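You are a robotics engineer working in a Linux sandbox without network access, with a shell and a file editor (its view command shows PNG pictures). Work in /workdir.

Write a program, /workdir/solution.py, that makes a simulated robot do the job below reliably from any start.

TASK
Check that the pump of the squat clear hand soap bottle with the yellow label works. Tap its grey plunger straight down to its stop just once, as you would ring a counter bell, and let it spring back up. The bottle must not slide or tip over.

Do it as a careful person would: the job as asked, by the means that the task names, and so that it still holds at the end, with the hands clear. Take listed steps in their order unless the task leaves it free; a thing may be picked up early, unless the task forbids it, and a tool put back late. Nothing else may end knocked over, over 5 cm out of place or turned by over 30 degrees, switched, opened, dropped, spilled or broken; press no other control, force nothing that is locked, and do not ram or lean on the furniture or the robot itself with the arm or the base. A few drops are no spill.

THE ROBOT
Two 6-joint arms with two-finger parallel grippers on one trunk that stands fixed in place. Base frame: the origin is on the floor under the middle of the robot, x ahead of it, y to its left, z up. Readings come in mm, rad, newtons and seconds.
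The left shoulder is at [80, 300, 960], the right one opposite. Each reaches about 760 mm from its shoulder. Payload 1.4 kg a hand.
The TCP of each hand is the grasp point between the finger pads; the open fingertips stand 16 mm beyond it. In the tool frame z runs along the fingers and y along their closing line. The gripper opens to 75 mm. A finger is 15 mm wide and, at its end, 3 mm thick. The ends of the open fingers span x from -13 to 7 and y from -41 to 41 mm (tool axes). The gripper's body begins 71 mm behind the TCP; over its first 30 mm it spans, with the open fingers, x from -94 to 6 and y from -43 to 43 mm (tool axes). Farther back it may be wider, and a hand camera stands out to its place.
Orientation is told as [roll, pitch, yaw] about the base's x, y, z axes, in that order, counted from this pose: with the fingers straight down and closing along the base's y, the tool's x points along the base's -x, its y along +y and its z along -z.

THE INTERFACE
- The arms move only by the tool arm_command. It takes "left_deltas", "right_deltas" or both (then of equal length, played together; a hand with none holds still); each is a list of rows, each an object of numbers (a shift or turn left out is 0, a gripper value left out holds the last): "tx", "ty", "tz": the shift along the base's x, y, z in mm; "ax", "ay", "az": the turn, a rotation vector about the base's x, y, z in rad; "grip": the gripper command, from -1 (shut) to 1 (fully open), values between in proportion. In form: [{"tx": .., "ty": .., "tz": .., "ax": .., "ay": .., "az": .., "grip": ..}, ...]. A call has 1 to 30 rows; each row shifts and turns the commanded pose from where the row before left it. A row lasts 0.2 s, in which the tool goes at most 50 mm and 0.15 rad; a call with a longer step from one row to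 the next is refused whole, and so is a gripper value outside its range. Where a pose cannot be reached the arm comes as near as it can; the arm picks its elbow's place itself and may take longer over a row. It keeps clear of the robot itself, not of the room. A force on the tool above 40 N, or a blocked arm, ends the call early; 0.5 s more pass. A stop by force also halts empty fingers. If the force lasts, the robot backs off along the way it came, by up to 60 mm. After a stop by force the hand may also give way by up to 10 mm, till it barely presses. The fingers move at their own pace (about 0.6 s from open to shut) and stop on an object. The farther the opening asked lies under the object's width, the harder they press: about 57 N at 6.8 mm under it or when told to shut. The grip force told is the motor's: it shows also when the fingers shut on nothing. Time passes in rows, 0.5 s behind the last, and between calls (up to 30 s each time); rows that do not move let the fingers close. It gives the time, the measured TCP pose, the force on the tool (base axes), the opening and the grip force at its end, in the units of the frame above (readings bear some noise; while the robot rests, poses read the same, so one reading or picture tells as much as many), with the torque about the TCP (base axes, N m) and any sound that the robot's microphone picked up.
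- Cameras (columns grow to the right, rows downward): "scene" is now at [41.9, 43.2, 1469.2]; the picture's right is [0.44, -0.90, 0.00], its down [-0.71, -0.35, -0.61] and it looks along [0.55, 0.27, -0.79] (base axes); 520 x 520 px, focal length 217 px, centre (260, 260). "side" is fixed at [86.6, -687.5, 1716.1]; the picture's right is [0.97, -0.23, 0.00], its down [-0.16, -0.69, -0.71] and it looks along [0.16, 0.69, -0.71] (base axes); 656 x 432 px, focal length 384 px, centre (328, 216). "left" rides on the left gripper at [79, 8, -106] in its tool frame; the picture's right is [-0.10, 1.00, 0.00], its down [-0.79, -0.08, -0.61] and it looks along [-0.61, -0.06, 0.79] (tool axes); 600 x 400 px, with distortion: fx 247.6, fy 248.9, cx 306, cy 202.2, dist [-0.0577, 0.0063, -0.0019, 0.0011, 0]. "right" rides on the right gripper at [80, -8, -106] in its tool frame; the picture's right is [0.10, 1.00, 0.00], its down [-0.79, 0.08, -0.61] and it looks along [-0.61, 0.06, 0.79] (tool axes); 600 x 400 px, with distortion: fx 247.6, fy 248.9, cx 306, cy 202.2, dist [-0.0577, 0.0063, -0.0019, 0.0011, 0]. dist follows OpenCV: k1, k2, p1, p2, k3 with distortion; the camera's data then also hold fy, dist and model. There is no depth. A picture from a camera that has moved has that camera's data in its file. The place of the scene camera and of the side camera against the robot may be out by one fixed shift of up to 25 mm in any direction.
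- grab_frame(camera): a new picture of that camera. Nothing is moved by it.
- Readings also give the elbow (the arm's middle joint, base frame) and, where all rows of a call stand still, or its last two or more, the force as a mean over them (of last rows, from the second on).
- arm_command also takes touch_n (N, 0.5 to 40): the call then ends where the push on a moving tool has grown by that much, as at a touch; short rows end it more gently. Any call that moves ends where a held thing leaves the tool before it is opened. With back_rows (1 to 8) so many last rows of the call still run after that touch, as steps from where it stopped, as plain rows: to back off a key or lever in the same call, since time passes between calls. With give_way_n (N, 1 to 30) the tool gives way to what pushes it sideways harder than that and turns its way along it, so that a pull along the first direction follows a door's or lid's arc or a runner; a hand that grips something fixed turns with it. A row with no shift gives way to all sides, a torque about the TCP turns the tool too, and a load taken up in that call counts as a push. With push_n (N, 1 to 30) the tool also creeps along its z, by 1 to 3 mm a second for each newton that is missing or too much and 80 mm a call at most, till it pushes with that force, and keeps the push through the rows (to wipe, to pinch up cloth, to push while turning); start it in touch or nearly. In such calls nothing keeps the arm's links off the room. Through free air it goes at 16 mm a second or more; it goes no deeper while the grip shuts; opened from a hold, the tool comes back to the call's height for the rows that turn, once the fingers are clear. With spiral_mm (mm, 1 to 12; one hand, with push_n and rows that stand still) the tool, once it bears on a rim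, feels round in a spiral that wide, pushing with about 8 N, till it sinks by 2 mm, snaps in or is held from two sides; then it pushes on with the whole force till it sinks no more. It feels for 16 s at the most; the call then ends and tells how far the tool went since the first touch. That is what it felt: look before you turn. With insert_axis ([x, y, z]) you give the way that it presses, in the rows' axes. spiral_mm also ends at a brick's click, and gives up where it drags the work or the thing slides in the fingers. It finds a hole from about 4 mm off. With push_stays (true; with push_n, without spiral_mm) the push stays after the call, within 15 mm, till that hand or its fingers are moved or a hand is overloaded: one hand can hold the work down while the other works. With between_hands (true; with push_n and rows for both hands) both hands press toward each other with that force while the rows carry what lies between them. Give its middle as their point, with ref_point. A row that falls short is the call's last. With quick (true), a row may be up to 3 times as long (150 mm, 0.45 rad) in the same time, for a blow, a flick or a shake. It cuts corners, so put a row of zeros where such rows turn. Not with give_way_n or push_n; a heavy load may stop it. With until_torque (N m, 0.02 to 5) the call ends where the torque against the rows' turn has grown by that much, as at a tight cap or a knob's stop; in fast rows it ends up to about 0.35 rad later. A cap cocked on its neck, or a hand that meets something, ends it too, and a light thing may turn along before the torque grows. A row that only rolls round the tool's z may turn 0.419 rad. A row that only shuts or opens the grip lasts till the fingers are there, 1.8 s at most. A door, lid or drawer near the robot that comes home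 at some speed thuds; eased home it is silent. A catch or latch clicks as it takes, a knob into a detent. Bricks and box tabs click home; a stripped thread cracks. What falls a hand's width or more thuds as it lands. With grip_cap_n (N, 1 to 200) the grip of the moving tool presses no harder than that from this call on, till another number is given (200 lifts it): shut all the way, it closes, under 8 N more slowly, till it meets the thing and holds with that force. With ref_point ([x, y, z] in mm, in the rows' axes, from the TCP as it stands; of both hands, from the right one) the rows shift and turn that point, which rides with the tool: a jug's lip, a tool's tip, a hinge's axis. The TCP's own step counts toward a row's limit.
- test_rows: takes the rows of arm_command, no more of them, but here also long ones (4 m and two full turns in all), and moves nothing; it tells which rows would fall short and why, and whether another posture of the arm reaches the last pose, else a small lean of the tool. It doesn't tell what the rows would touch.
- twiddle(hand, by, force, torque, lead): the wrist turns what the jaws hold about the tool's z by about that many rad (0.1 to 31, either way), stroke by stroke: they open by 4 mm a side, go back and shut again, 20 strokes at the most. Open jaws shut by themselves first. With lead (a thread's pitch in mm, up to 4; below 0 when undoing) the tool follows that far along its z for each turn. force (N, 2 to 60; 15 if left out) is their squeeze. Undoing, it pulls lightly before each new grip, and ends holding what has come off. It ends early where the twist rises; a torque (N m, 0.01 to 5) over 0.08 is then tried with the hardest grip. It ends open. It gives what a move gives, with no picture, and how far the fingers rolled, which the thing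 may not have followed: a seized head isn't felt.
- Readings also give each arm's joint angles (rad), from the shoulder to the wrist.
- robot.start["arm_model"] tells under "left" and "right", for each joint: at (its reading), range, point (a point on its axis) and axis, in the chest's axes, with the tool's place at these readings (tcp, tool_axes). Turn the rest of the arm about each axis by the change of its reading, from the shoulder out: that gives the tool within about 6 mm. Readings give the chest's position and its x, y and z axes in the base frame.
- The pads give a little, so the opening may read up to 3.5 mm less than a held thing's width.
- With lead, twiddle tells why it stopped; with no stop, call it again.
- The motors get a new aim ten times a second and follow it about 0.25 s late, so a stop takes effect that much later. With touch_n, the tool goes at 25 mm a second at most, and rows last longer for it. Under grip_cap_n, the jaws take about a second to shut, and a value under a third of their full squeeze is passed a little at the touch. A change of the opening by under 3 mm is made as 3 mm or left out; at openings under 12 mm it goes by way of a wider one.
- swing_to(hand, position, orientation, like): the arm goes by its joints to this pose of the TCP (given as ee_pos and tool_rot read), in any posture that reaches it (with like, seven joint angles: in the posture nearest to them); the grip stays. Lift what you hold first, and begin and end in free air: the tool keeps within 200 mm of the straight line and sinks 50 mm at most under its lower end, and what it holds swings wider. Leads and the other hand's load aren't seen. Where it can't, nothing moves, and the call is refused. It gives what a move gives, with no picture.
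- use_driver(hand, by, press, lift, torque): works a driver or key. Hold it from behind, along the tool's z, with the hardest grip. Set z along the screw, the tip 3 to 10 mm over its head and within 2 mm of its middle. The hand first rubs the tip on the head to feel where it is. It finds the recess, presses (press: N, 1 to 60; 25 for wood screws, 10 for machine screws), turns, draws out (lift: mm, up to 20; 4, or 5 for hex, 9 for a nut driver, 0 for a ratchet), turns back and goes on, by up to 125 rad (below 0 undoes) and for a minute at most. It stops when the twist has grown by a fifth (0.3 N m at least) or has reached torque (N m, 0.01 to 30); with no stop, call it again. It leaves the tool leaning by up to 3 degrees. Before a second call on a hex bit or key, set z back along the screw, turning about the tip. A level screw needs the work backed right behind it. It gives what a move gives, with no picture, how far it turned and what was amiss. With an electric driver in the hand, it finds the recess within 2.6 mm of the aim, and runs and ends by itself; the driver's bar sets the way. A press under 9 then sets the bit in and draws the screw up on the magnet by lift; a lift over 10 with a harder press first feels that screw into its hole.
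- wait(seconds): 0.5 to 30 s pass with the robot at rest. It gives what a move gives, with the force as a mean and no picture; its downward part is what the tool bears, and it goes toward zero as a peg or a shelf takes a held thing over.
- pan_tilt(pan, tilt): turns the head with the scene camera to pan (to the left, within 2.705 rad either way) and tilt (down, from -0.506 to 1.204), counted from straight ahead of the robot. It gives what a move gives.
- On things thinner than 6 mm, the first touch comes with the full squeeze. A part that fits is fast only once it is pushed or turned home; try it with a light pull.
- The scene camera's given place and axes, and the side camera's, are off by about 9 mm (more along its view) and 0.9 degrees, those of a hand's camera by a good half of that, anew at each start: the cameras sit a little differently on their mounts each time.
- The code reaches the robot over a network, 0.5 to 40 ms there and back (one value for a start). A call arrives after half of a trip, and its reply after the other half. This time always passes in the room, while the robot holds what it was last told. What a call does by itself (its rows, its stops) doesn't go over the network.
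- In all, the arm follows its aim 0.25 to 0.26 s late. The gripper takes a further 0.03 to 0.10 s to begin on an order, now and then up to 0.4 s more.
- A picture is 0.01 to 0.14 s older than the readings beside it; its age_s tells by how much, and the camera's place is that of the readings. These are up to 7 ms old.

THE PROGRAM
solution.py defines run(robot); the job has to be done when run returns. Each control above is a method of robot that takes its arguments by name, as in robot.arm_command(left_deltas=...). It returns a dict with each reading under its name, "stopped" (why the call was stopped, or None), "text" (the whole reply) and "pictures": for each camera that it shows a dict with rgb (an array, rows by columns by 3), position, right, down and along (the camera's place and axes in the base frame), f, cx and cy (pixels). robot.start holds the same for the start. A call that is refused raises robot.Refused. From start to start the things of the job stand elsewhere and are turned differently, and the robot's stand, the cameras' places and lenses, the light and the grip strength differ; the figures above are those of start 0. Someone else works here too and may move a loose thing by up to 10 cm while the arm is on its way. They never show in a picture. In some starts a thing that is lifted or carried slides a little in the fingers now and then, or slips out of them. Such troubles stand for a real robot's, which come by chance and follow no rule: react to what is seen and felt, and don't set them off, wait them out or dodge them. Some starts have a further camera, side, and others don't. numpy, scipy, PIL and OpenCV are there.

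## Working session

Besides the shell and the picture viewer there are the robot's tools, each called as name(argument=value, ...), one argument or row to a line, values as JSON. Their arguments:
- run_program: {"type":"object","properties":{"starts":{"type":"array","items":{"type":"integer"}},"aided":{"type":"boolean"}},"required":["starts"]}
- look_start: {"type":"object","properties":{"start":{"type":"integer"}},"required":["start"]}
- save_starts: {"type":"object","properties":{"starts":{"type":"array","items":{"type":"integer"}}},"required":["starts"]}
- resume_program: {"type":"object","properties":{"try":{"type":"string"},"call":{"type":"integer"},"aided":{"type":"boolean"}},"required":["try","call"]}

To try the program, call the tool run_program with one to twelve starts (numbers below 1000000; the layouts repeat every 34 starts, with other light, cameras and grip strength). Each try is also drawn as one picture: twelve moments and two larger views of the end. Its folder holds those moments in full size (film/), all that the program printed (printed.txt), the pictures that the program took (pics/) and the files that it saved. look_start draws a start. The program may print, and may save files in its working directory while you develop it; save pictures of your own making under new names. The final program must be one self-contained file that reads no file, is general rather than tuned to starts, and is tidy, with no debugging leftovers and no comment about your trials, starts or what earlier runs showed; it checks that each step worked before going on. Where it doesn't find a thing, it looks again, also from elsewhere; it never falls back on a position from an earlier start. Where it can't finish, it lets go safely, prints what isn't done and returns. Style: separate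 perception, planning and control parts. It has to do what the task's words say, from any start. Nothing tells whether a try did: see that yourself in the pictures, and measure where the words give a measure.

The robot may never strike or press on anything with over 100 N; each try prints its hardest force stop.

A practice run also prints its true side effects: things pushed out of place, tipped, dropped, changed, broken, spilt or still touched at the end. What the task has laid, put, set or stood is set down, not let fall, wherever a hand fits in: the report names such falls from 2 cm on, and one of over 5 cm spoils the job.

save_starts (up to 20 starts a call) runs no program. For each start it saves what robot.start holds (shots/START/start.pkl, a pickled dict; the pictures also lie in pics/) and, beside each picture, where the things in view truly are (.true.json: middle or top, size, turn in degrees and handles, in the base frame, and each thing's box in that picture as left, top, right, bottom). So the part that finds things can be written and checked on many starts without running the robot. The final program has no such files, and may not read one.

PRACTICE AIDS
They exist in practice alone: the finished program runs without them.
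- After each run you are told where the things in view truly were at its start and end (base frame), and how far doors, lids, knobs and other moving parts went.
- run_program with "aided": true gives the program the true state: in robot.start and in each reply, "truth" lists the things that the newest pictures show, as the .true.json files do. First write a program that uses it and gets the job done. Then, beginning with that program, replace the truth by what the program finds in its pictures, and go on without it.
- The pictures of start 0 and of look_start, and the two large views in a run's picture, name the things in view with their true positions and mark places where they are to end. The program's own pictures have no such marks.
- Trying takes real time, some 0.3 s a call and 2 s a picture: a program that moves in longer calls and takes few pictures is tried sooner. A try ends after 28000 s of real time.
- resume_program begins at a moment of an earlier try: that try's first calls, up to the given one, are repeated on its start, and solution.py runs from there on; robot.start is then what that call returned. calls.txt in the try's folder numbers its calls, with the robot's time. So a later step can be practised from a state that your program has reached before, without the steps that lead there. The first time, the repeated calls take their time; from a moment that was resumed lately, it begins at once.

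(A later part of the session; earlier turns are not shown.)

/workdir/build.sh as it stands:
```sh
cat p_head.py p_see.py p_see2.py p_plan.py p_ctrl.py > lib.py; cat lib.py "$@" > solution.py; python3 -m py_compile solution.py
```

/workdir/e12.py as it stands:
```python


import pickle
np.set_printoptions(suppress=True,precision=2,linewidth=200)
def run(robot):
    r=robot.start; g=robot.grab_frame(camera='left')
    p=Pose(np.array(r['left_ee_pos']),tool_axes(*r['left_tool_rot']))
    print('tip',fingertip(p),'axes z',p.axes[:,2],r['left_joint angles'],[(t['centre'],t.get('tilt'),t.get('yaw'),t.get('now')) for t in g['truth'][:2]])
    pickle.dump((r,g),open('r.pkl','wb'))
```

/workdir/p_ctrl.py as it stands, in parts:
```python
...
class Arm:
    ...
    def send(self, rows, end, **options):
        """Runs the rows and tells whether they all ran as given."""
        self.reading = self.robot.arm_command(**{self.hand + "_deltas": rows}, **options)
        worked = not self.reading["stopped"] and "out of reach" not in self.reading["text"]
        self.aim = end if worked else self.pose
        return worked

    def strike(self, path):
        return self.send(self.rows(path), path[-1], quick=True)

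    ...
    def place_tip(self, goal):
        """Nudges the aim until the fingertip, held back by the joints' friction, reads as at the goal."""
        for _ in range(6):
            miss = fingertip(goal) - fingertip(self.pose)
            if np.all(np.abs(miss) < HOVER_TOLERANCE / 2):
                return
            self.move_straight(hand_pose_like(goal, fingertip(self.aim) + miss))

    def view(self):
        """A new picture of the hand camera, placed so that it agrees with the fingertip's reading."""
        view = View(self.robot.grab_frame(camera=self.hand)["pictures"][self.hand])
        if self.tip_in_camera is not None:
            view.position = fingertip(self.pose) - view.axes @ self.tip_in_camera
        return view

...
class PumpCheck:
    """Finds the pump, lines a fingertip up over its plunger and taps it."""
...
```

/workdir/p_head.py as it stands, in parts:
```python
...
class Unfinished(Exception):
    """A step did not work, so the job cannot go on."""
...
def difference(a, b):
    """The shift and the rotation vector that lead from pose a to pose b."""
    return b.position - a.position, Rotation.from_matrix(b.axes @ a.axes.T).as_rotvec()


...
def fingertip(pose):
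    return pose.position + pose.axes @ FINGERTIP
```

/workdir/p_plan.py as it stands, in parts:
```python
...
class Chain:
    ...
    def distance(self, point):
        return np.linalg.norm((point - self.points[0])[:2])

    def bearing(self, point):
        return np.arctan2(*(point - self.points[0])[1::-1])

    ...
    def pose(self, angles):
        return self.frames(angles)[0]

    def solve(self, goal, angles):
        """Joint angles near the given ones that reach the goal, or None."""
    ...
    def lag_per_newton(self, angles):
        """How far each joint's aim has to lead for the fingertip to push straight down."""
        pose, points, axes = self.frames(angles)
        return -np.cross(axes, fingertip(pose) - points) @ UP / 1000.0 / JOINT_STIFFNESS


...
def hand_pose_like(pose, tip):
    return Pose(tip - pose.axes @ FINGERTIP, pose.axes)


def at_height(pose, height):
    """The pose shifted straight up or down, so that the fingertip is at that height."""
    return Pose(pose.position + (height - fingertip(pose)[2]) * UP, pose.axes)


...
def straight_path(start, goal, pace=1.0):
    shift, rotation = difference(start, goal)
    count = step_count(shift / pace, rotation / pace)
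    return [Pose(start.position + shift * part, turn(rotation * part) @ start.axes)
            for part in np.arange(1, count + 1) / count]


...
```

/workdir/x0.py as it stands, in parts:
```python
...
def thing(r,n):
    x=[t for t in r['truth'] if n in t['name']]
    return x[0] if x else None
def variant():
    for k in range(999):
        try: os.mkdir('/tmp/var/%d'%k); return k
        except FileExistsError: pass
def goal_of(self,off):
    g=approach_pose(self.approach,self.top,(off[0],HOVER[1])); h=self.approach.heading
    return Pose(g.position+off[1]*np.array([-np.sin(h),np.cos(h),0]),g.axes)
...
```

resume_program(
  try="037_start14",
  call=118,
  aided=true,
)

```text
start 14: the program ran to its end; ended at 69 s after 1 calls; force stops 0; side effects: spilled 19 ml or g; something was spilt; picture: runs/038_start14/film.png
truly, at the start (base frame, mm): grey hand soap pump middle [615.0, -7.0, 1074.0], slid to -0.0 (shut 0.0, open 12.0); hand soap bottle middle [615.0, -9.0, 980.0], turned 173.0 degrees; odds drawer middle [507.0, 174.0, 748.0], slid to 0.0 (shut 0.0, open 400.0); utensil drawer middle [507.0, -373.0, 748.0], slid to 0.0 (shut 0.0, open 400.0)
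truly, at the end (base frame, mm): grey hand soap pump middle [619.0, -21.0, 1074.0], slid to -0.0 (shut 0.0, open 12.0); hand soap bottle middle [619.0, -24.0, 980.0], turned 179.0 degrees; utensil drawer middle [507.0, -373.0, 748.0], slid to 0.0 (shut 0.0, open 400.0); odds drawer middle [507.0, 174.0, 748.0], slid to 0.0 (shut 0.0, open 400.0)
truly, parts that move: grey hand soap pump slides from 0 (shut) to 12 (open) mm: -0 at the start, -0 to 12 on the way, -0 at the end; odds drawer slides from 0 (shut) to 400 (open) mm: 0 at the start, 0 to 0 on the way, 0 at the end; utensil drawer slides from 0 (shut) to 400 (open) mm: 0 at the start, 0 to 0 on the way, 0 at the end
tip [ 614.79   -8.11 1098.88] axes z [ 0.92  0.4  -0.05] [0.771, 0.869, 0.0, 0.792, 0.045, 2.751, 0.12] [([619.0, -21.0, 1074.0], None, None, -0.0), ([619.0, -24.0, 980.0], 0, 179.0, None)]
```

resume_program(
  try="037_start14",
  call=119,
  aided=true,
)

```text
start 14: the program ran to its end; ended at 70 s after 1 calls; force stops 0; side effects: spilled 20 ml or g; clear soap is still touched; something was spilt; picture: runs/039_start14/film.png
truly, at the start (base frame, mm): grey hand soap pump middle [615.0, -7.0, 1074.0], slid to -0.0 (shut 0.0, open 12.0); hand soap bottle middle [615.0, -9.0, 980.0], turned 173.0 degrees; odds drawer middle [507.0, 174.0, 748.0], slid to 0.0 (shut 0.0, open 400.0); utensil drawer middle [507.0, -373.0, 748.0], slid to 0.0 (shut 0.0, open 400.0)
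truly, at the end (base frame, mm): grey hand soap pump middle [649.0, -14.0, 1077.0], slid to -0.0 (shut 0.0, open 12.0); hand soap bottle middle [632.0, -20.0, 985.0], turned 179.0 degrees; odds drawer middle [507.0, 174.0, 748.0], slid to 0.0 (shut 0.0, open 400.0); utensil drawer middle [507.0, -373.0, 748.0], slid to 0.0 (shut 0.0, open 400.0)
truly, parts that move: grey hand soap pump slides from 0 (shut) to 12 (open) mm: -0 at the start, -0 to -0 on the way, -0 at the end; odds drawer slides from 0 (shut) to 400 (open) mm: 0 at the start, 0 to 0 on the way, 0 at the end; utensil drawer slides from 0 (shut) to 400 (open) mm: 0 at the start, 0 to 0 on the way, 0 at the end
tip [ 612.11   -6.56 1046.09] axes z [ 0.91  0.4  -0.09] [0.773, 0.881, 0.0, 0.923, 0.009, 2.749, 0.119] [([652.0, -14.0, 1077.0], None, None, -0.0), ([634.0, -20.0, 985.0], 12, 179.0, None)]
```

resume_program(
  try="037_start14",
  call=103,
  aided=true,
)

```text
start 14: the program ran to its end; ended at 62 s after 1 calls; force stops 0; side effects: spilled 17 ml or g; something was spilt; picture: runs/040_start14/film.png
truly, at the start (base frame, mm): grey hand soap pump middle [615.0, -7.0, 1074.0], slid to -0.0 (shut 0.0, open 12.0); hand soap bottle middle [615.0, -9.0, 980.0], turned 173.0 degrees; odds drawer middle [507.0, 174.0, 748.0], slid to 0.0 (shut 0.0, open 400.0); utensil drawer middle [507.0, -373.0, 748.0], slid to 0.0 (shut 0.0, open 400.0)
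truly, at the end (base frame, mm): grey hand soap pump middle [619.0, -21.0, 1074.0], slid to -0.0 (shut 0.0, open 12.0); hand soap bottle middle [619.0, -24.0, 980.0], turned 179.0 degrees; utensil drawer middle [507.0, -373.0, 748.0], slid to 0.0 (shut 0.0, open 400.0); odds drawer middle [507.0, 174.0, 748.0], slid to 0.0 (shut 0.0, open 400.0)
truly, parts that move: grey hand soap pump slides from 0 (shut) to 12 (open) mm: -0 at the start, -0 to 12 on the way, -0 at the end; odds drawer slides from 0 (shut) to 400 (open) mm: 0 at the start, 0 to 0 on the way, 0 at the end; utensil drawer slides from 0 (shut) to 400 (open) mm: 0 at the start, 0 to 0 on the way, 0 at the end
tip [ 615.64   -8.9  1094.59] axes z [ 0.92  0.4  -0.06] [0.771, 0.88, 0.0, 0.784, 0.059, 2.747, 0.126] [([619.0, -21.0, 1074.0], None, None, -0.0), ([619.0, -24.0, 980.0], 0, 179.0, None)]
```

resume_program(
  try="037_start14",
  call=105,
  aided=true,
)

```text
start 14: the program ran to its end; ended at 63 s after 1 calls; force stops 0; side effects: spilled 19 ml or g; clear pump is still touched; something was spilt; picture: runs/041_start14/film.png
truly, at the start (base frame, mm): grey hand soap pump middle [615.0, -7.0, 1074.0], slid to -0.0 (shut 0.0, open 12.0); hand soap bottle middle [615.0, -9.0, 980.0], turned 173.0 degrees; odds drawer middle [507.0, 174.0, 748.0], slid to 0.0 (shut 0.0, open 400.0); utensil drawer middle [507.0, -373.0, 748.0], slid to 0.0 (shut 0.0, open 400.0)
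truly, at the end (base frame, mm): grey hand soap pump middle [620.0, -19.0, 1062.0], slid to 12.0 (shut 0.0, open 12.0); hand soap bottle middle [619.0, -23.0, 981.0], turned 179.0 degrees; odds drawer middle [507.0, 174.0, 748.0], slid to 0.0 (shut 0.0, open 400.0); utensil drawer middle [507.0, -373.0, 748.0], slid to 0.0 (shut 0.0, open 400.0)
truly, parts that move: grey hand soap pump slides from 0 (shut) to 12 (open) mm: -0 at the start, -0 to 12 on the way, 12 at the end; odds drawer slides from 0 (shut) to 400 (open) mm: 0 at the start, 0 to 0 on the way, 0 at the end; utensil drawer slides from 0 (shut) to 400 (open) mm: 0 at the start, 0 to 0 on the way, 0 at the end
tip [ 615.21   -9.   1068.41] axes z [ 0.92  0.39 -0.06] [0.771, 0.864, 0.0, 0.908, -0.037, 2.744, 0.126] [([620.0, -19.0, 1062.0], None, None, 12.0), ([619.0, -23.0, 981.0], 1, 179.0, None)]
```

resume_program(
  try="037_start14",
  call=56,
  aided=true,
)

```text
start 14: the program ran to its end; ended at 38 s after 1 calls; force stops 0; side effects: spilled 8 ml or g; something was spilt; picture: runs/042_start14/film.png
truly, at the start (base frame, mm): grey hand soap pump middle [615.0, -7.0, 1074.0], slid to -0.0 (shut 0.0, open 12.0); hand soap bottle middle [615.0, -9.0, 980.0], turned 173.0 degrees; odds drawer middle [507.0, 174.0, 748.0], slid to 0.0 (shut 0.0, open 400.0); utensil drawer middle [507.0, -373.0, 748.0], slid to 0.0 (shut 0.0, open 400.0)
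truly, at the end (base frame, mm): grey hand soap pump middle [619.0, -21.0, 1074.0], slid to -0.0 (shut 0.0, open 12.0); hand soap bottle middle [619.0, -23.0, 980.0], turned 179.0 degrees; utensil drawer middle [507.0, -373.0, 748.0], slid to 0.0 (shut 0.0, open 400.0); odds drawer middle [507.0, 174.0, 748.0], slid to 0.0 (shut 0.0, open 400.0)
truly, parts that move: grey hand soap pump slides from 0 (shut) to 12 (open) mm: -0 at the start, -0 to 12 on the way, -0 at the end; odds drawer slides from 0 (shut) to 400 (open) mm: 0 at the start, 0 to 0 on the way, 0 at the end; utensil drawer slides from 0 (shut) to 400 (open) mm: 0 at the start, 0 to 0 on the way, 0 at the end
tip [ 616.72   -6.51 1097.46] axes z [ 0.92  0.4  -0.05] [0.768, 0.867, 0.0, 0.806, 0.021, 2.749, 0.117] [([619.0, -21.0, 1074.0], None, None, -0.0), ([619.0, -23.0, 980.0], 0, 179.0, None)]
```

resume_program(
  try="037_start14",
  call=25,
  aided=true,
)

```text
start 14: the program ran to its end; ended at 22 s after 1 calls; force stops 0; side effects: none; picture: runs/043_start14/film.png
truly, at the start (base frame, mm): grey hand soap pump middle [615.0, -7.0, 1074.0], slid to -0.0 (shut 0.0, open 12.0); hand soap bottle middle [615.0, -9.0, 980.0], turned 173.0 degrees; odds drawer middle [507.0, 174.0, 748.0], slid to 0.0 (shut 0.0, open 400.0); utensil drawer middle [507.0, -373.0, 748.0], slid to 0.0 (shut 0.0, open 400.0)
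truly, at the end (base frame, mm): grey hand soap pump middle [615.0, -6.0, 1074.0], slid to -0.0 (shut 0.0, open 12.0); hand soap bottle middle [615.0, -9.0, 980.0], turned 172.0 degrees; utensil drawer middle [507.0, -373.0, 748.0], slid to 0.0 (shut 0.0, open 400.0); odds drawer middle [507.0, 174.0, 748.0], slid to 0.0 (shut 0.0, open 400.0)
truly, parts that move: grey hand soap pump slides from 0 (shut) to 12 (open) mm: -0 at the start, -0 to 12 on the way, -0 at the end; odds drawer slides from 0 (shut) to 400 (open) mm: 0 at the start, 0 to 0 on the way, 0 at the end; utensil drawer slides from 0 (shut) to 400 (open) mm: 0 at the start, 0 to 0 on the way, 0 at the end
tip [ 617.8    -6.78 1095.67] axes z [ 0.92  0.39 -0.05] [0.766, 0.859, 0.0, 0.836, -0.007, 2.738, 0.117] [([615.0, -6.0, 1074.0], None, None, -0.0), ([615.0, -9.0, 980.0], 0, 172.0, None)]
```

resume_program(
  try="037_start14",
  call=26,
  aided=true,
)

```text
start 14: the program ran to its end; ended at 23 s after 1 calls; force stops 0; side effects: spilled 4 ml or g; clear pump is still touched; picture: runs/044_start14/film.png
truly, at the start (base frame, mm): grey hand soap pump middle [615.0, -7.0, 1074.0], slid to -0.0 (shut 0.0, open 12.0); hand soap bottle middle [615.0, -9.0, 980.0], turned 173.0 degrees; odds drawer middle [507.0, 174.0, 748.0], slid to 0.0 (shut 0.0, open 400.0); utensil drawer middle [507.0, -373.0, 748.0], slid to 0.0 (shut 0.0, open 400.0)
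truly, at the end (base frame, mm): grey hand soap pump middle [618.0, -24.0, 1067.0], slid to 7.5 (shut 0.0, open 12.0); hand soap bottle middle [618.0, -25.0, 981.0], turned 179.0 degrees; odds drawer middle [507.0, 174.0, 748.0], slid to 0.0 (shut 0.0, open 400.0); utensil drawer middle [507.0, -373.0, 748.0], slid to 0.0 (shut 0.0, open 400.0)
truly, parts that move: grey hand soap pump slides from 0 (shut) to 12 (open) mm: -0 at the start, -0 to 8.3 on the way, 7.5 at the end; odds drawer slides from 0 (shut) to 400 (open) mm: 0 at the start, 0 to 0 on the way, 0 at the end; utensil drawer slides from 0 (shut) to 400 (open) mm: 0 at the start, 0 to 0 on the way, 0 at the end
tip [ 616.03   -5.   1074.81] axes z [ 0.92  0.4  -0.05] [0.766, 0.841, 0.0, 0.944, -0.084, 2.74, 0.122] [([618.0, -25.0, 1067.0], None, None, 7.8), ([618.0, -25.0, 981.0], 2, 179.0, None)]
```

resume_program(
  try="037_start14",
  call=20,
  aided=true,
)

```text
start 14: the program ran to its end; ended at 20 s after 1 calls; force stops 0; side effects: clear pump is still touched; picture: runs/045_start14/film.png
truly, at the start (base frame, mm): grey hand soap pump middle [615.0, -7.0, 1074.0], slid to -0.0 (shut 0.0, open 12.0); hand soap bottle middle [615.0, -9.0, 980.0], turned 173.0 degrees; odds drawer middle [507.0, 174.0, 748.0], slid to 0.0 (shut 0.0, open 400.0); utensil drawer middle [507.0, -373.0, 748.0], slid to 0.0 (shut 0.0, open 400.0)
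truly, at the end (base frame, mm): grey hand soap pump middle [615.0, -7.0, 1062.0], slid to 12.0 (shut 0.0, open 12.0); hand soap bottle middle [615.0, -9.0, 980.0], turned 172.0 degrees; odds drawer middle [507.0, 174.0, 748.0], slid to 0.0 (shut 0.0, open 400.0); utensil drawer middle [507.0, -373.0, 748.0], slid to 0.0 (shut 0.0, open 400.0)
truly, parts that move: grey hand soap pump slides from 0 (shut) to 12 (open) mm: -0 at the start, -0 to 12 on the way, 12 at the end; odds drawer slides from 0 (shut) to 400 (open) mm: 0 at the start, 0 to 0 on the way, 0 at the end; utensil drawer slides from 0 (shut) to 400 (open) mm: 0 at the start, 0 to 0 on the way, 0 at the end
tip [ 612.96   -9.79 1070.88] axes z [ 0.92  0.39 -0.05] [0.775, 0.843, 0.0, 0.953, -0.089, 2.745, 0.127] [([615.0, -7.0, 1062.0], None, None, 12.0), ([615.0, -9.0, 980.0], 0, 172.0, None)]
```

```bash
cd /workdir && cat > x1.py <<'EOF'
def tap(self):
    a=self.arm; c=a.chain; h=self.approach.heading
    rng=np.random.default_rng(); a.view(); out={}
    for i in range(20):
        rows,lead,inc=V=((1,80,25),(2,80,35),(1,70,45),(2,70,25))[i%4]
        a.place_tip(goal_of(self,rng.uniform(-2,2,2)+[1,0]))
        hover=a.pose; start=c.solve(hover,a.angles); bottom=c.solve(at_height(hover,self.top[2]-12),a.angles); lag=c.lag_per_newton(bottom)
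        per=np.linalg.norm(difference(c.pose(bottom),c.pose(bottom+lag))[0]); e=bottom+lag*lead/per; s=''
        for path in ([c.pose(start+(e-start)*k/rows) for k in range(1,rows+1)],[c.pose(e+lag*inc/per)]):
            ok=a.strike(path); s+='%.1f%s/'%(thing(a.reading,'pump')['now'],'' if ok else 'X')
            if not ok: break
        out.setdefault(V,[]).append(s[:-1])
        a.strike(straight_path(a.aim,at_height(hover,self.top[2]+28),pace=3.0))
    print(a.hand,'r%.0f bend%.0f per%.1f lag%.0f'%(c.distance(self.top),np.degrees(c.outward*(h-c.bearing(self.top))),per,1000*np.abs(lag).max()))
    for F in out: print(F,' '.join(out[F]))
    raise Unfinished('end')
PumpCheck.tap=tap
EOF
sh build.sh x0.py x1.py
```

```text
(no output)
```

run_program(
  starts=[25,21,31,6,0],
  aided=true,
)

```text
start 25: the program ran to its end; ended at 163 s after 302 calls; force stops 0; side effects: spilled 28 ml or g; something was spilt; picture: runs/046_start25/film.png
truly, at the start (base frame, mm): grey hand soap pump middle [683.0, 15.0, 1074.0], slid to -0.0 (shut 0.0, open 12.0); hand soap bottle middle [683.0, 18.0, 980.0], turned 5.0 degrees; utensil drawer middle [557.0, -323.0, 748.0], slid to 0.0 (shut 0.0, open 400.0); odds drawer middle [557.0, 224.0, 748.0], slid to 0.0 (shut 0.0, open 400.0)
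truly, at the end (base frame, mm): grey hand soap pump middle [685.0, 15.0, 1074.0], slid to -0.0 (shut 0.0, open 12.0); hand soap bottle middle [684.0, 17.0, 980.0], turned 5.0 degrees; utensil drawer middle [557.0, -323.0, 748.0], slid to 0.0 (shut 0.0, open 400.0)
truly, parts that move: grey hand soap pump slides from 0 (shut) to 12 (open) mm: -0 at the start, -0 to 12 on the way, -0 at the end; utensil drawer slides from 0 (shut) to 400 (open) mm: 0 at the start, 0 to 0 on the way, 0 at the end; odds drawer slides from 0 (shut) to 400 (open) mm: 0 at the start, 0 to 0 on the way, 0 at the end
left r690 bend33 per11.7 lag20
(1, 80, 25) 8.9/-0.0X 11.0/-0.0X 11.3/0.5X 9.8/-0.0X 10.5/-0.0X
(2, 80, 35) -0.0X -0.0X 10.5/0.5X 11.8/0.7X 11.0/0.7X
(1, 70, 45) 8.9/0.6X 8.7/-0.0X 9.1/0.8X 9.9/-0.0X 9.7/0.8X
(2, 70, 25) 8.6/2.5X 10.1/0.2X 10.9/-0.0X 10.3/0.2X 11.2/12.0
Not done: end

start 21: the program ran to its end; ended at 133 s after 230 calls; force stops 0; side effects: clear soap tipped; spilled 5 ml or g; clear soap was pushed out of place; something was spilt; picture: runs/046_start21/film.png
truly, at the start (base frame, mm): grey hand soap pump middle [678.0, 60.0, 1074.0], slid to -0.0 (shut 0.0, open 12.0); hand soap bottle middle [679.0, 62.0, 980.0], turned -13.0 degrees; odds drawer middle [507.0, 174.0, 748.0], slid to 0.0 (shut 0.0, open 400.0); utensil drawer middle [507.0, -373.0, 748.0], slid to 0.0 (shut 0.0, open 400.0)
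truly, at the end (base frame, mm): grey hand soap pump middle [697.0, 237.0, 925.0], slid to -0.0 (shut 0.0, open 12.0); hand soap bottle middle [706.0, 144.0, 930.0], turned 5.0 degrees; utensil drawer middle [507.0, -373.0, 748.0], slid to 0.0 (shut 0.0, open 400.0)
truly, parts that move: grey hand soap pump slides from 0 (shut) to 12 (open) mm: -0 at the start, -0 to 11.7 on the way, -0 at the end; odds drawer slides from 0 (shut) to 400 (open) mm: 0 at the start, 0 to 0 on the way, 0 at the end; utensil drawer slides from 0 (shut) to 400 (open) mm: 0 at the start, 0 to 0 on the way, 0 at the end
left r658 bend40 per10.4 lag18
(1, 80, 25) 8.7/11.7 -0.0/-0.0 -0.0/-0.0 -0.0/-0.0 -0.0/-0.0
(2, 80, 35) 9.3/0.3X -0.0/-0.0 -0.0/-0.0 -0.0/-0.0 -0.0/-0.0
(1, 70, 45) 8.9/-0.0X -0.0/-0.0 -0.0/-0.0 -0.0/-0.0 -0.0/-0.0
(2, 70, 25) -0.0/-0.0 -0.0/-0.0 -0.0/-0.0 -0.0/-0.0 -0.0/-0.0
Not done: end

start 31: the program ran to its end; ended at 155 s after 281 calls; force stops 0; side effects: clear soap tipped; clear soap was pushed out of place; picture: runs/046_start31/film.png
truly, at the start (base frame, mm): grey hand soap pump middle [671.0, -38.0, 1074.0], slid to -0.0 (shut 0.0, open 12.0); hand soap bottle middle [673.0, -39.0, 980.0], turned -111.0 degrees; utensil drawer middle [557.0, -373.0, 748.0], slid to 0.0 (shut 0.0, open 400.0); odds drawer middle [557.0, 174.0, 748.0], slid to 0.0 (shut 0.0, open 400.0)
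truly, at the end (base frame, mm): grey hand soap pump middle [654.0, -43.0, 925.0], slid to -0.0 (shut 0.0, open 12.0); hand soap bottle middle [571.0, 2.0, 930.0], turned -119.0 degrees; odds drawer middle [557.0, 174.0, 748.0], slid to 0.0 (shut 0.0, open 400.0)
truly, parts that move: grey hand soap pump slides from 0 (shut) to 12 (open) mm: -0 at the start, -0 to -0 on the way, -0 at the end; utensil drawer slides from 0 (shut) to 400 (open) mm: 0 at the start, 0 to 0 on the way, 0 at the end; odds drawer slides from 0 (shut) to 400 (open) mm: 0 at the start, 0 to 0 on the way, 0 at the end
right r663 bend39 per10.5 lag19
(1, 80, 25) -0.0/-0.0 -0.0/-0.0 -0.0/-0.0 -0.0/-0.0 -0.0/-0.0
(2, 80, 35) -0.0/-0.0 -0.0/-0.0 -0.0/-0.0 -0.0/-0.0 -0.0/-0.0
(1, 70, 45) -0.0/-0.0 -0.0/-0.0 -0.0/-0.0 -0.0/-0.0 -0.0/-0.0
(2, 70, 25) -0.0/-0.0 -0.0/-0.0 -0.0/-0.0 -0.0/-0.0 -0.0/-0.0
Not done: end

start 6: the program ran to its end; ended at 147 s after 265 calls; force stops 0; side effects: spilled 28 ml or g; something was spilt; picture: runs/046_start6/film.png
truly, at the start (base frame, mm): grey hand soap pump middle [643.0, 19.0, 1074.0], slid to -0.0 (shut 0.0, open 12.0); hand soap bottle middle [645.0, 20.0, 980.0], turned -76.0 degrees; odds drawer middle [507.0, 174.0, 748.0], slid to 0.0 (shut 0.0, open 400.0); utensil drawer middle [507.0, -373.0, 748.0], slid to 0.0 (shut 0.0, open 400.0)
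truly, at the end (base frame, mm): grey hand soap pump middle [643.0, 19.0, 1074.0], slid to -0.0 (shut 0.0, open 12.0); hand soap bottle middle [645.0, 19.0, 980.0], turned -74.0 degrees; utensil drawer middle [507.0, -373.0, 748.0], slid to 0.0 (shut 0.0, open 400.0)
truly, parts that move: grey hand soap pump slides from 0 (shut) to 12 (open) mm: -0 at the start, -0 to 12 on the way, -0 at the end; odds drawer slides from 0 (shut) to 400 (open) mm: 0 at the start, 0 to 0 on the way, 0 at the end; utensil drawer slides from 0 (shut) to 400 (open) mm: 0 at the start, 0 to 0 on the way, 0 at the end
left r651 bend48 per9.1 lag16
(1, 80, 25) 10.5/12.0 12.0/0.8X 12.0/1.0X 11.3/0.6X 11.4/1.0X
(2, 80, 35) 10.4/12.0 12.0/0.2X 12.0/1.3X 12.0/1.2X 12.0/1.1X
(1, 70, 45) 8.7/0.1X 11.4/1.0X 11.0/0.7X 10.4/1.2X 11.3/1.2X
(2, 70, 25) 12.0/0.7X 12.0/0.7X 11.9/0.5X 12.0/0.8X 11.1/0.8X
Not done: end

start 0: the program ran to its end; ended at 138 s after 230 calls; force stops 1, the hardest at 40 N; side effects: spilled 28 ml or g; something was spilt; picture: runs/046_start0/film.png
truly, at the start (base frame, mm): grey hand soap pump middle [380.0, 193.0, 1074.0], slid to -0.0 (shut 0.0, open 12.0); hand soap bottle middle [378.0, 192.0, 980.0], turned 113.0 degrees; odds drawer middle [507.0, 174.0, 748.0], slid to 0.0 (shut 0.0, open 400.0); utensil drawer middle [507.0, -373.0, 748.0], slid to 0.0 (shut 0.0, open 400.0)
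truly, at the end (base frame, mm): grey hand soap pump middle [381.0, 193.0, 1074.0], slid to -0.0 (shut 0.0, open 12.0); hand soap bottle middle [378.0, 192.0, 980.0], turned 112.0 degrees; odds drawer middle [507.0, 174.0, 748.0], slid to 0.0 (shut 0.0, open 400.0)
truly, parts that move: grey hand soap pump slides from 0 (shut) to 12 (open) mm: -0 at the start, -0 to 12 on the way, -0 at the end; odds drawer slides from 0 (shut) to 400 (open) mm: 0 at the start, 0 to 0 on the way, 0 at the end; utensil drawer slides from 0 (shut) to 400 (open) mm: 0 at the start, 0 to 0 on the way, 0 at the end
right r585 bend-52 per7.6 lag13
(1, 80, 25) 12.0/12.0 12.0/0.3X 12.0/1.7X 12.0/1.8X 1.3X
(2, 80, 35) 12.0/12.0 12.0/1.1X 12.0/2.2X 12.0/2.4X 12.0/2.1X
(1, 70, 45) 10.5/0.4X 12.0/2.0X 12.0/2.3X 11.5/2.0X 12.0/2.3X
(2, 70, 25) 12.0/1.7X 12.0/1.5X 12.0/1.6X 12.0/12.0 12.0/1.6X
Not done: end
```

```bash
cd /workdir && cat > calls.py <<'EOF'
import sys
L=[l.split() for l in open('runs/%s/calls.txt'%sys.argv[1])]
s=''
for i,l in enumerate(L[:int(sys.argv[2])]):
    if l[3]=='arm_command' and L[i-1][3]!='test_rows': s+=' %s(%.1f)'%(l[0],float(l[1])-float(L[i-1][1]))
    elif s and not s.endswith('|'): s+=' |'
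print(s)
EOF
python3 calls.py 046_start21 100; python3 calls.py 046_start31 70; python3 calls.py 046_start0 300; sh build.sh e12.py
```

```text
 6(1.3) | 31(0.8) 32(0.7) 33(0.9) | 36(0.9) 37(1.5) 38(0.7) | 41(0.8) 42(1.2) 43(0.7) | 56(1.2) 57(0.8) 58(0.9) | 63(0.7) 64(0.7) 65(0.9) | 78(1.1) 79(0.7) 80(0.9) | 91(0.7) 92(0.9) 93(0.9) | 98(1.0) 99(0.8) 100(0.9)
 6(1.4) | 36(0.7) 37(1.0) 38(0.9) | 47(0.9) 48(0.8) 49(0.9) | 62(0.8) 63(0.9) 64(1.0) | 69(1.0) 70(0.7)
 6(1.2) | 22(1.0) 23(0.7) 24(0.9) | 27(1.0) 28(0.7) 29(1.0) | 34(0.7) 35(1.2) 36(0.7) | 39(0.9) 40(1.3) 41(0.7) | 50(0.7) 51(1.2) 52(0.7) | 59(1.0) 60(1.2) 61(0.8) | 70(0.7) 71(1.3) 72(0.8) | 85(0.9) 86(1.2) 87(0.8) | 96(0.7) 97(1.2) 98(0.7) | 111(0.9) 112(1.3) 113(0.7) | 120(0.7) 121(1.2) 122(0.8) | 133(1.0) 134(1.2) 135(0.7) | 144(0.7) 145(1.4) 146(0.7) | 155(0.9) 156(1.3) 157(0.7) | 168(0.7) 169(1.2) 170(0.8) | 179(1.0) 180(0.8) 181(0.9) | 194(0.9) 195(0.7) | 202(1.0) 203(1.4) 204(0.7) | 213(0.7) 214(1.3) 215(0.7) | 224(0.9) 225(1.2) 226(0.7) |
```

View /workdir/runs/046_start31/film.png

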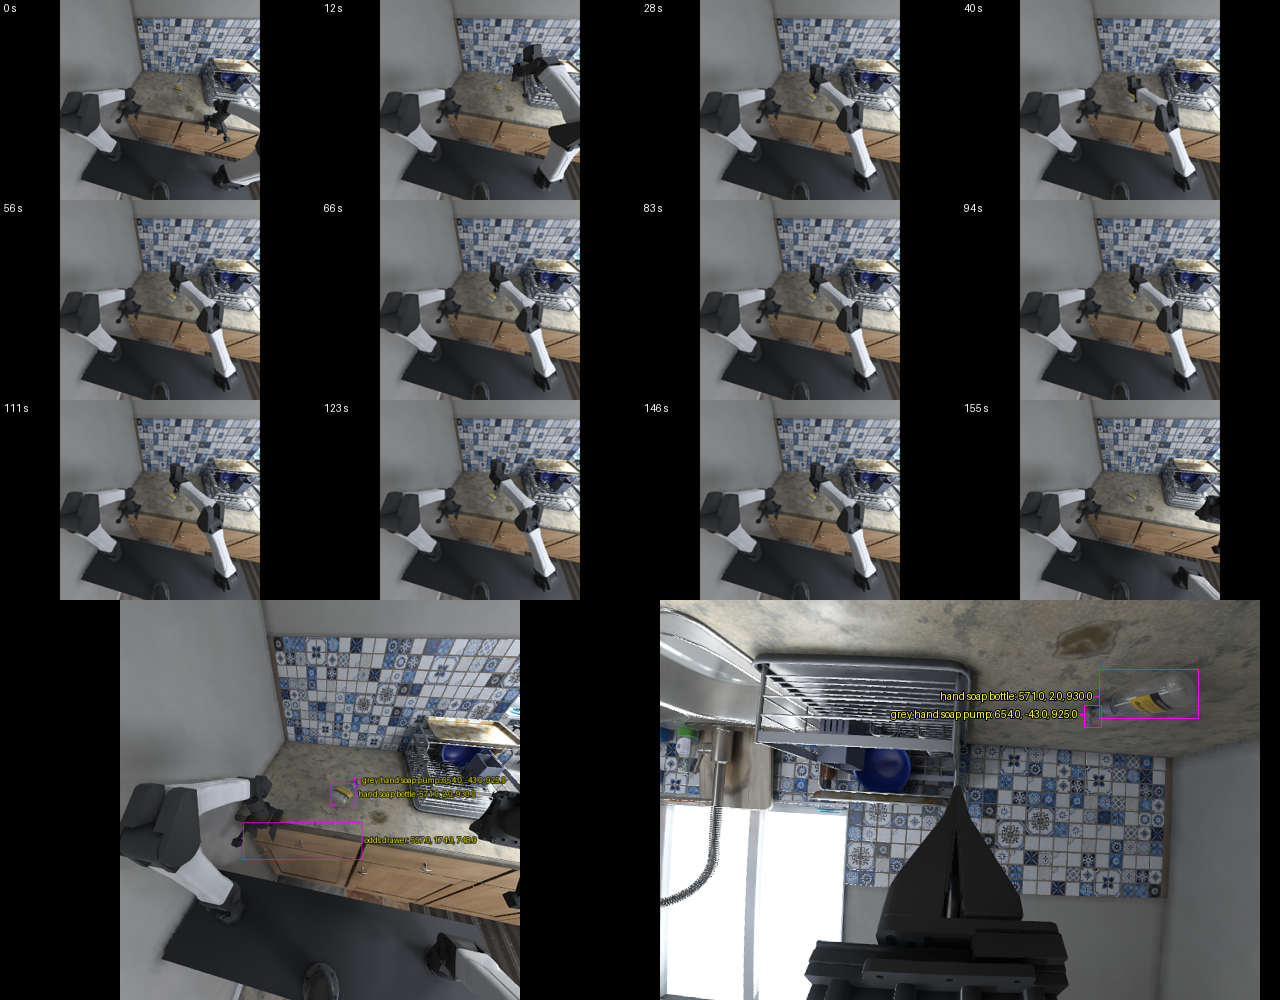

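resume_program(
  try="046_start31",
  call=35,
  aided=true,
)

```text
start 31: the program ran to its end; ended at 25 s after 1 calls; force stops 0; side effects: none; picture: runs/047_start31/film.png
truly, at the start (base frame, mm): grey hand soap pump middle [671.0, -38.0, 1074.0], slid to -0.0 (shut 0.0, open 12.0); hand soap bottle middle [673.0, -39.0, 980.0], turned -111.0 degrees; utensil drawer middle [557.0, -373.0, 748.0], slid to 0.0 (shut 0.0, open 400.0); odds drawer middle [557.0, 174.0, 748.0], slid to 0.0 (shut 0.0, open 400.0)
truly, at the end (base frame, mm): grey hand soap pump middle [671.0, -38.0, 1074.0], slid to -0.0 (shut 0.0, open 12.0); hand soap bottle middle [673.0, -39.0, 980.0], turned -111.0 degrees; odds drawer middle [557.0, 174.0, 748.0], slid to 0.0 (shut 0.0, open 400.0)
truly, parts that move: grey hand soap pump slides from 0 (shut) to 12 (open) mm: -0 at the start, -0 to -0 on the way, -0 at the end; utensil drawer slides from 0 (shut) to 400 (open) mm: 0 at the start, 0 to 0 on the way, 0 at the end; odds drawer slides from 0 (shut) to 400 (open) mm: 0 at the start, 0 to 0 on the way, 0 at the end
tip [300.3  300.29 871.  ] axes z [ 0.   -0.01 -1.  ] [-0.005, 0.136, 0.0, 2.059, 0.948, 1.564, -0.005] [([671.0, -38.0, 1074.0], None, None, -0.0), ([673.0, -39.0, 980.0], 0, -111.0, None)]
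```

resume_program(
  try="046_start21",
  call=55,
  aided=true,
)

```text
start 21: the program ran to its end; ended at 37 s after 1 calls; force stops 0; side effects: clear soap tipped; spilled 5 ml or g; clear soap was pushed out of place; something was spilt; picture: runs/048_start21/film.png
truly, at the start (base frame, mm): grey hand soap pump middle [678.0, 60.0, 1074.0], slid to -0.0 (shut 0.0, open 12.0); hand soap bottle middle [679.0, 62.0, 980.0], turned -13.0 degrees; odds drawer middle [507.0, 174.0, 748.0], slid to 0.0 (shut 0.0, open 400.0); utensil drawer middle [507.0, -373.0, 748.0], slid to 0.0 (shut 0.0, open 400.0)
truly, at the end (base frame, mm): grey hand soap pump middle [697.0, 237.0, 925.0], slid to -0.0 (shut 0.0, open 12.0); hand soap bottle middle [706.0, 144.0, 930.0], turned 5.0 degrees; utensil drawer middle [507.0, -373.0, 748.0], slid to 0.0 (shut 0.0, open 400.0); odds drawer middle [507.0, 174.0, 748.0], slid to 0.0 (shut 0.0, open 400.0)
truly, parts that move: grey hand soap pump slides from 0 (shut) to 12 (open) mm: -0 at the start, -0 to 11.7 on the way, -0 at the end; odds drawer slides from 0 (shut) to 400 (open) mm: 0 at the start, 0 to 0 on the way, 0 at the end; utensil drawer slides from 0 (shut) to 400 (open) mm: 0 at the start, 0 to 0 on the way, 0 at the end
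tip [ 675.36   65.73 1105.93] axes z [ 0.95  0.3  -0.09] [0.576, 0.805, 0.0, 0.855, 0.047, 2.452, 0.066] [([697.0, 237.0, 925.0], None, None, -0.0), ([706.0, 144.0, 930.0], 95, 5.0, None)]
```

resume_program(
  try="046_start21",
  call=42,
  aided=true,
)

```text
start 21: the program ran to its end; ended at 32 s after 1 calls; force stops 0; side effects: clear soap tipped; spilled 5 ml or g; clear soap was pushed out of place; something was spilt; picture: runs/049_start21/film.png
truly, at the start (base frame, mm): grey hand soap pump middle [678.0, 60.0, 1074.0], slid to -0.0 (shut 0.0, open 12.0); hand soap bottle middle [679.0, 62.0, 980.0], turned -13.0 degrees; odds drawer middle [507.0, 174.0, 748.0], slid to 0.0 (shut 0.0, open 400.0); utensil drawer middle [507.0, -373.0, 748.0], slid to 0.0 (shut 0.0, open 400.0)
truly, at the end (base frame, mm): grey hand soap pump middle [700.0, 209.0, 931.0], slid to -0.0 (shut 0.0, open 12.0); hand soap bottle middle [691.0, 115.0, 932.0], turned -5.0 degrees; odds drawer middle [507.0, 174.0, 748.0], slid to 0.0 (shut 0.0, open 400.0); utensil drawer middle [507.0, -373.0, 748.0], slid to 0.0 (shut 0.0, open 400.0)
truly, parts that move: grey hand soap pump slides from 0 (shut) to 12 (open) mm: -0 at the start, -0 to 11.7 on the way, -0 at the end; odds drawer slides from 0 (shut) to 400 (open) mm: 0 at the start, 0 to 0 on the way, 0 at the end; utensil drawer slides from 0 (shut) to 400 (open) mm: 0 at the start, 0 to 0 on the way, 0 at the end
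tip [ 680.57   81.38 1085.48] axes z [ 0.93  0.36 -0.08] [0.559, 0.815, 0.0, 0.92, -0.026, 2.489, 0.061] [([700.0, 205.0, 946.0], None, None, -0.0), ([691.0, 112.0, 935.0], 85, -6.0, None)]
```

resume_program(
  try="046_start21",
  call=41,
  aided=true,
)

```text
start 21: the program ran to its end; ended at 31 s after 1 calls; force stops 0; side effects: spilled 5 ml or g; clear pump is still touched; something was spilt; picture: runs/050_start21/film.png
truly, at the start (base frame, mm): grey hand soap pump middle [678.0, 60.0, 1074.0], slid to -0.0 (shut 0.0, open 12.0); hand soap bottle middle [679.0, 62.0, 980.0], turned -13.0 degrees; odds drawer middle [507.0, 174.0, 748.0], slid to 0.0 (shut 0.0, open 400.0); utensil drawer middle [507.0, -373.0, 748.0], slid to 0.0 (shut 0.0, open 400.0)
truly, at the end (base frame, mm): grey hand soap pump middle [680.0, 66.0, 1064.0], slid to 9.1 (shut 0.0, open 12.0); hand soap bottle middle [681.0, 46.0, 982.0], turned -10.0 degrees; odds drawer middle [507.0, 174.0, 748.0], slid to 0.0 (shut 0.0, open 400.0); utensil drawer middle [507.0, -373.0, 748.0], slid to 0.0 (shut 0.0, open 400.0)
truly, parts that move: grey hand soap pump slides from 0 (shut) to 12 (open) mm: -0 at the start, -0 to 11.7 on the way, 9.1 at the end; odds drawer slides from 0 (shut) to 400 (open) mm: 0 at the start, 0 to 0 on the way, 0 at the end; utensil drawer slides from 0 (shut) to 400 (open) mm: 0 at the start, 0 to 0 on the way, 0 at the end
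tip [ 679.55   69.09 1078.97] axes z [ 0.94  0.32 -0.09] [0.569, 0.817, 0.0, 0.934, -0.033, 2.463, 0.066] [([680.0, 66.0, 1065.0], None, None, 9.0), ([681.0, 46.0, 982.0], 15, -10.0, None)]
```

resume_program(
  try="046_start21",
  call=40,
  aided=true,
)

```text
start 21: the program ran to its end; ended at 30 s after 1 calls; force stops 0; side effects: spilled 3 ml or g; picture: runs/051_start21/film.png
truly, at the start (base frame, mm): grey hand soap pump middle [678.0, 60.0, 1074.0], slid to -0.0 (shut 0.0, open 12.0); hand soap bottle middle [679.0, 62.0, 980.0], turned -13.0 degrees; odds drawer middle [507.0, 174.0, 748.0], slid to 0.0 (shut 0.0, open 400.0); utensil drawer middle [507.0, -373.0, 748.0], slid to 0.0 (shut 0.0, open 400.0)
truly, at the end (base frame, mm): grey hand soap pump middle [677.0, 58.0, 1074.0], slid to -0.0 (shut 0.0, open 12.0); hand soap bottle middle [678.0, 60.0, 980.0], turned -12.0 degrees; utensil drawer middle [507.0, -373.0, 748.0], slid to 0.0 (shut 0.0, open 400.0); odds drawer middle [507.0, 174.0, 748.0], slid to 0.0 (shut 0.0, open 400.0)
truly, parts that move: grey hand soap pump slides from 0 (shut) to 12 (open) mm: -0 at the start, -0 to 11.7 on the way, -0 at the end; odds drawer slides from 0 (shut) to 400 (open) mm: 0 at the start, 0 to 0 on the way, 0 at the end; utensil drawer slides from 0 (shut) to 400 (open) mm: 0 at the start, 0 to 0 on the way, 0 at the end
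tip [ 678.37   63.5  1100.7 ] axes z [ 0.95  0.31 -0.08] [0.578, 0.827, 0.0, 0.84, 0.037, 2.463, 0.07] [([677.0, 58.0, 1074.0], None, None, -0.0), ([678.0, 60.0, 980.0], 0, -12.0, None)]
```

```bash
cd /workdir && cat >> x0.py <<'EOF'
def kicks(self,n,blow,name):
    a=self.arm; c=a.chain; rng=np.random.default_rng(); a.view()
    head='%s %s r%.0f dip%.0f'%(name,a.hand[0],c.distance(self.top),np.degrees(self.approach.dip))
    a.place_tip(goal_of(self,(1,0))); last=thing(a.reading,'bottle'); p0=np.array(thing(a.reading,'pump')['handles'][0]); top0=self.top.copy()
    note=''; held=[]; stops=0; gaps=[]; sag=fingertip(a.aim)-fingertip(a.pose)
    for i in range(n):
        hover=a.pose; gap=fingertip(hover)[2]-self.top[2]; gaps.append(gap)
        ok=a.strike(blow(c,hover,a.angles,self.top)); b=thing(a.reading,'bottle'); p=thing(a.reading,'pump'); why=a.reading['stopped']
        if ok and p: held.append(p['now'])
        else: stops+=1
        if why and 'blocked' not in why: note+=' [%d force]'%i
        t=b['tilt'] if b else 99
        a.strike(straight_path(a.aim,at_height(hover,self.top[2]+28),pace=3.0)); b=thing(a.reading,'bottle')
        if b is None or b['tilt']>20: note+=' FELL at %d gap%.0f'%(i,gap); break
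        d=np.linalg.norm(np.subtract(b['centre'],last['centre'])[:2]); last=b
        if d>2.5 or t>3: note+=' [%d kick %.0fmm t%d gap%.0f]'%(i,d,t,gap); a.reading=self.robot.wait(seconds=1.5)
        self.top=top0+(np.array(thing(a.reading,'pump')['handles'][0])-p0)*[1,1,0]
        g=goal_of(self,rng.uniform(-1.5,1.5,2)+[1,0])
        for k in range(4):
            miss=fingertip(g)-fingertip(a.pose)
            if np.all(np.abs(miss)<[2.5,2.5,4.5]): break
            e=hand_pose_like(g,fingertip(a.aim)+miss); a.send(a.rows([e]),e)
    print(head,'n%d stops%d'%(i+1,stops),'held',np.percentile(held or [0],[0,10,50,100]),'gap',np.percentile(gaps,[0,50,100]),note)
    raise Unfinished('end')
def lead_blow(leads,touch=None):
    def blow(c,hover,angles,top):
        bottom=c.solve(at_height(hover,top[2]-12),angles); lag=c.lag_per_newton(bottom)
        per=np.linalg.norm(difference(c.pose(bottom),c.pose(bottom+lag))[0])
        return ([at_height(hover,top[2]-touch)] if touch is not None else [])+[c.pose(bottom+lag*L/per) for L in leads]
    return blow
EOF
cat > x1.py <<'EOF'
def tap(self):
    if variant()%3==0: kicks(self,70,lead_blow([76]),'bare')
    else: kicks(self,70,lead_blow([100,76],touch=6),'touch')
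PumpCheck.tap=tap
EOF
rm -rf /tmp/var; mkdir /tmp/var; sh build.sh x0.py x1.py
```

```text
(no output)
```

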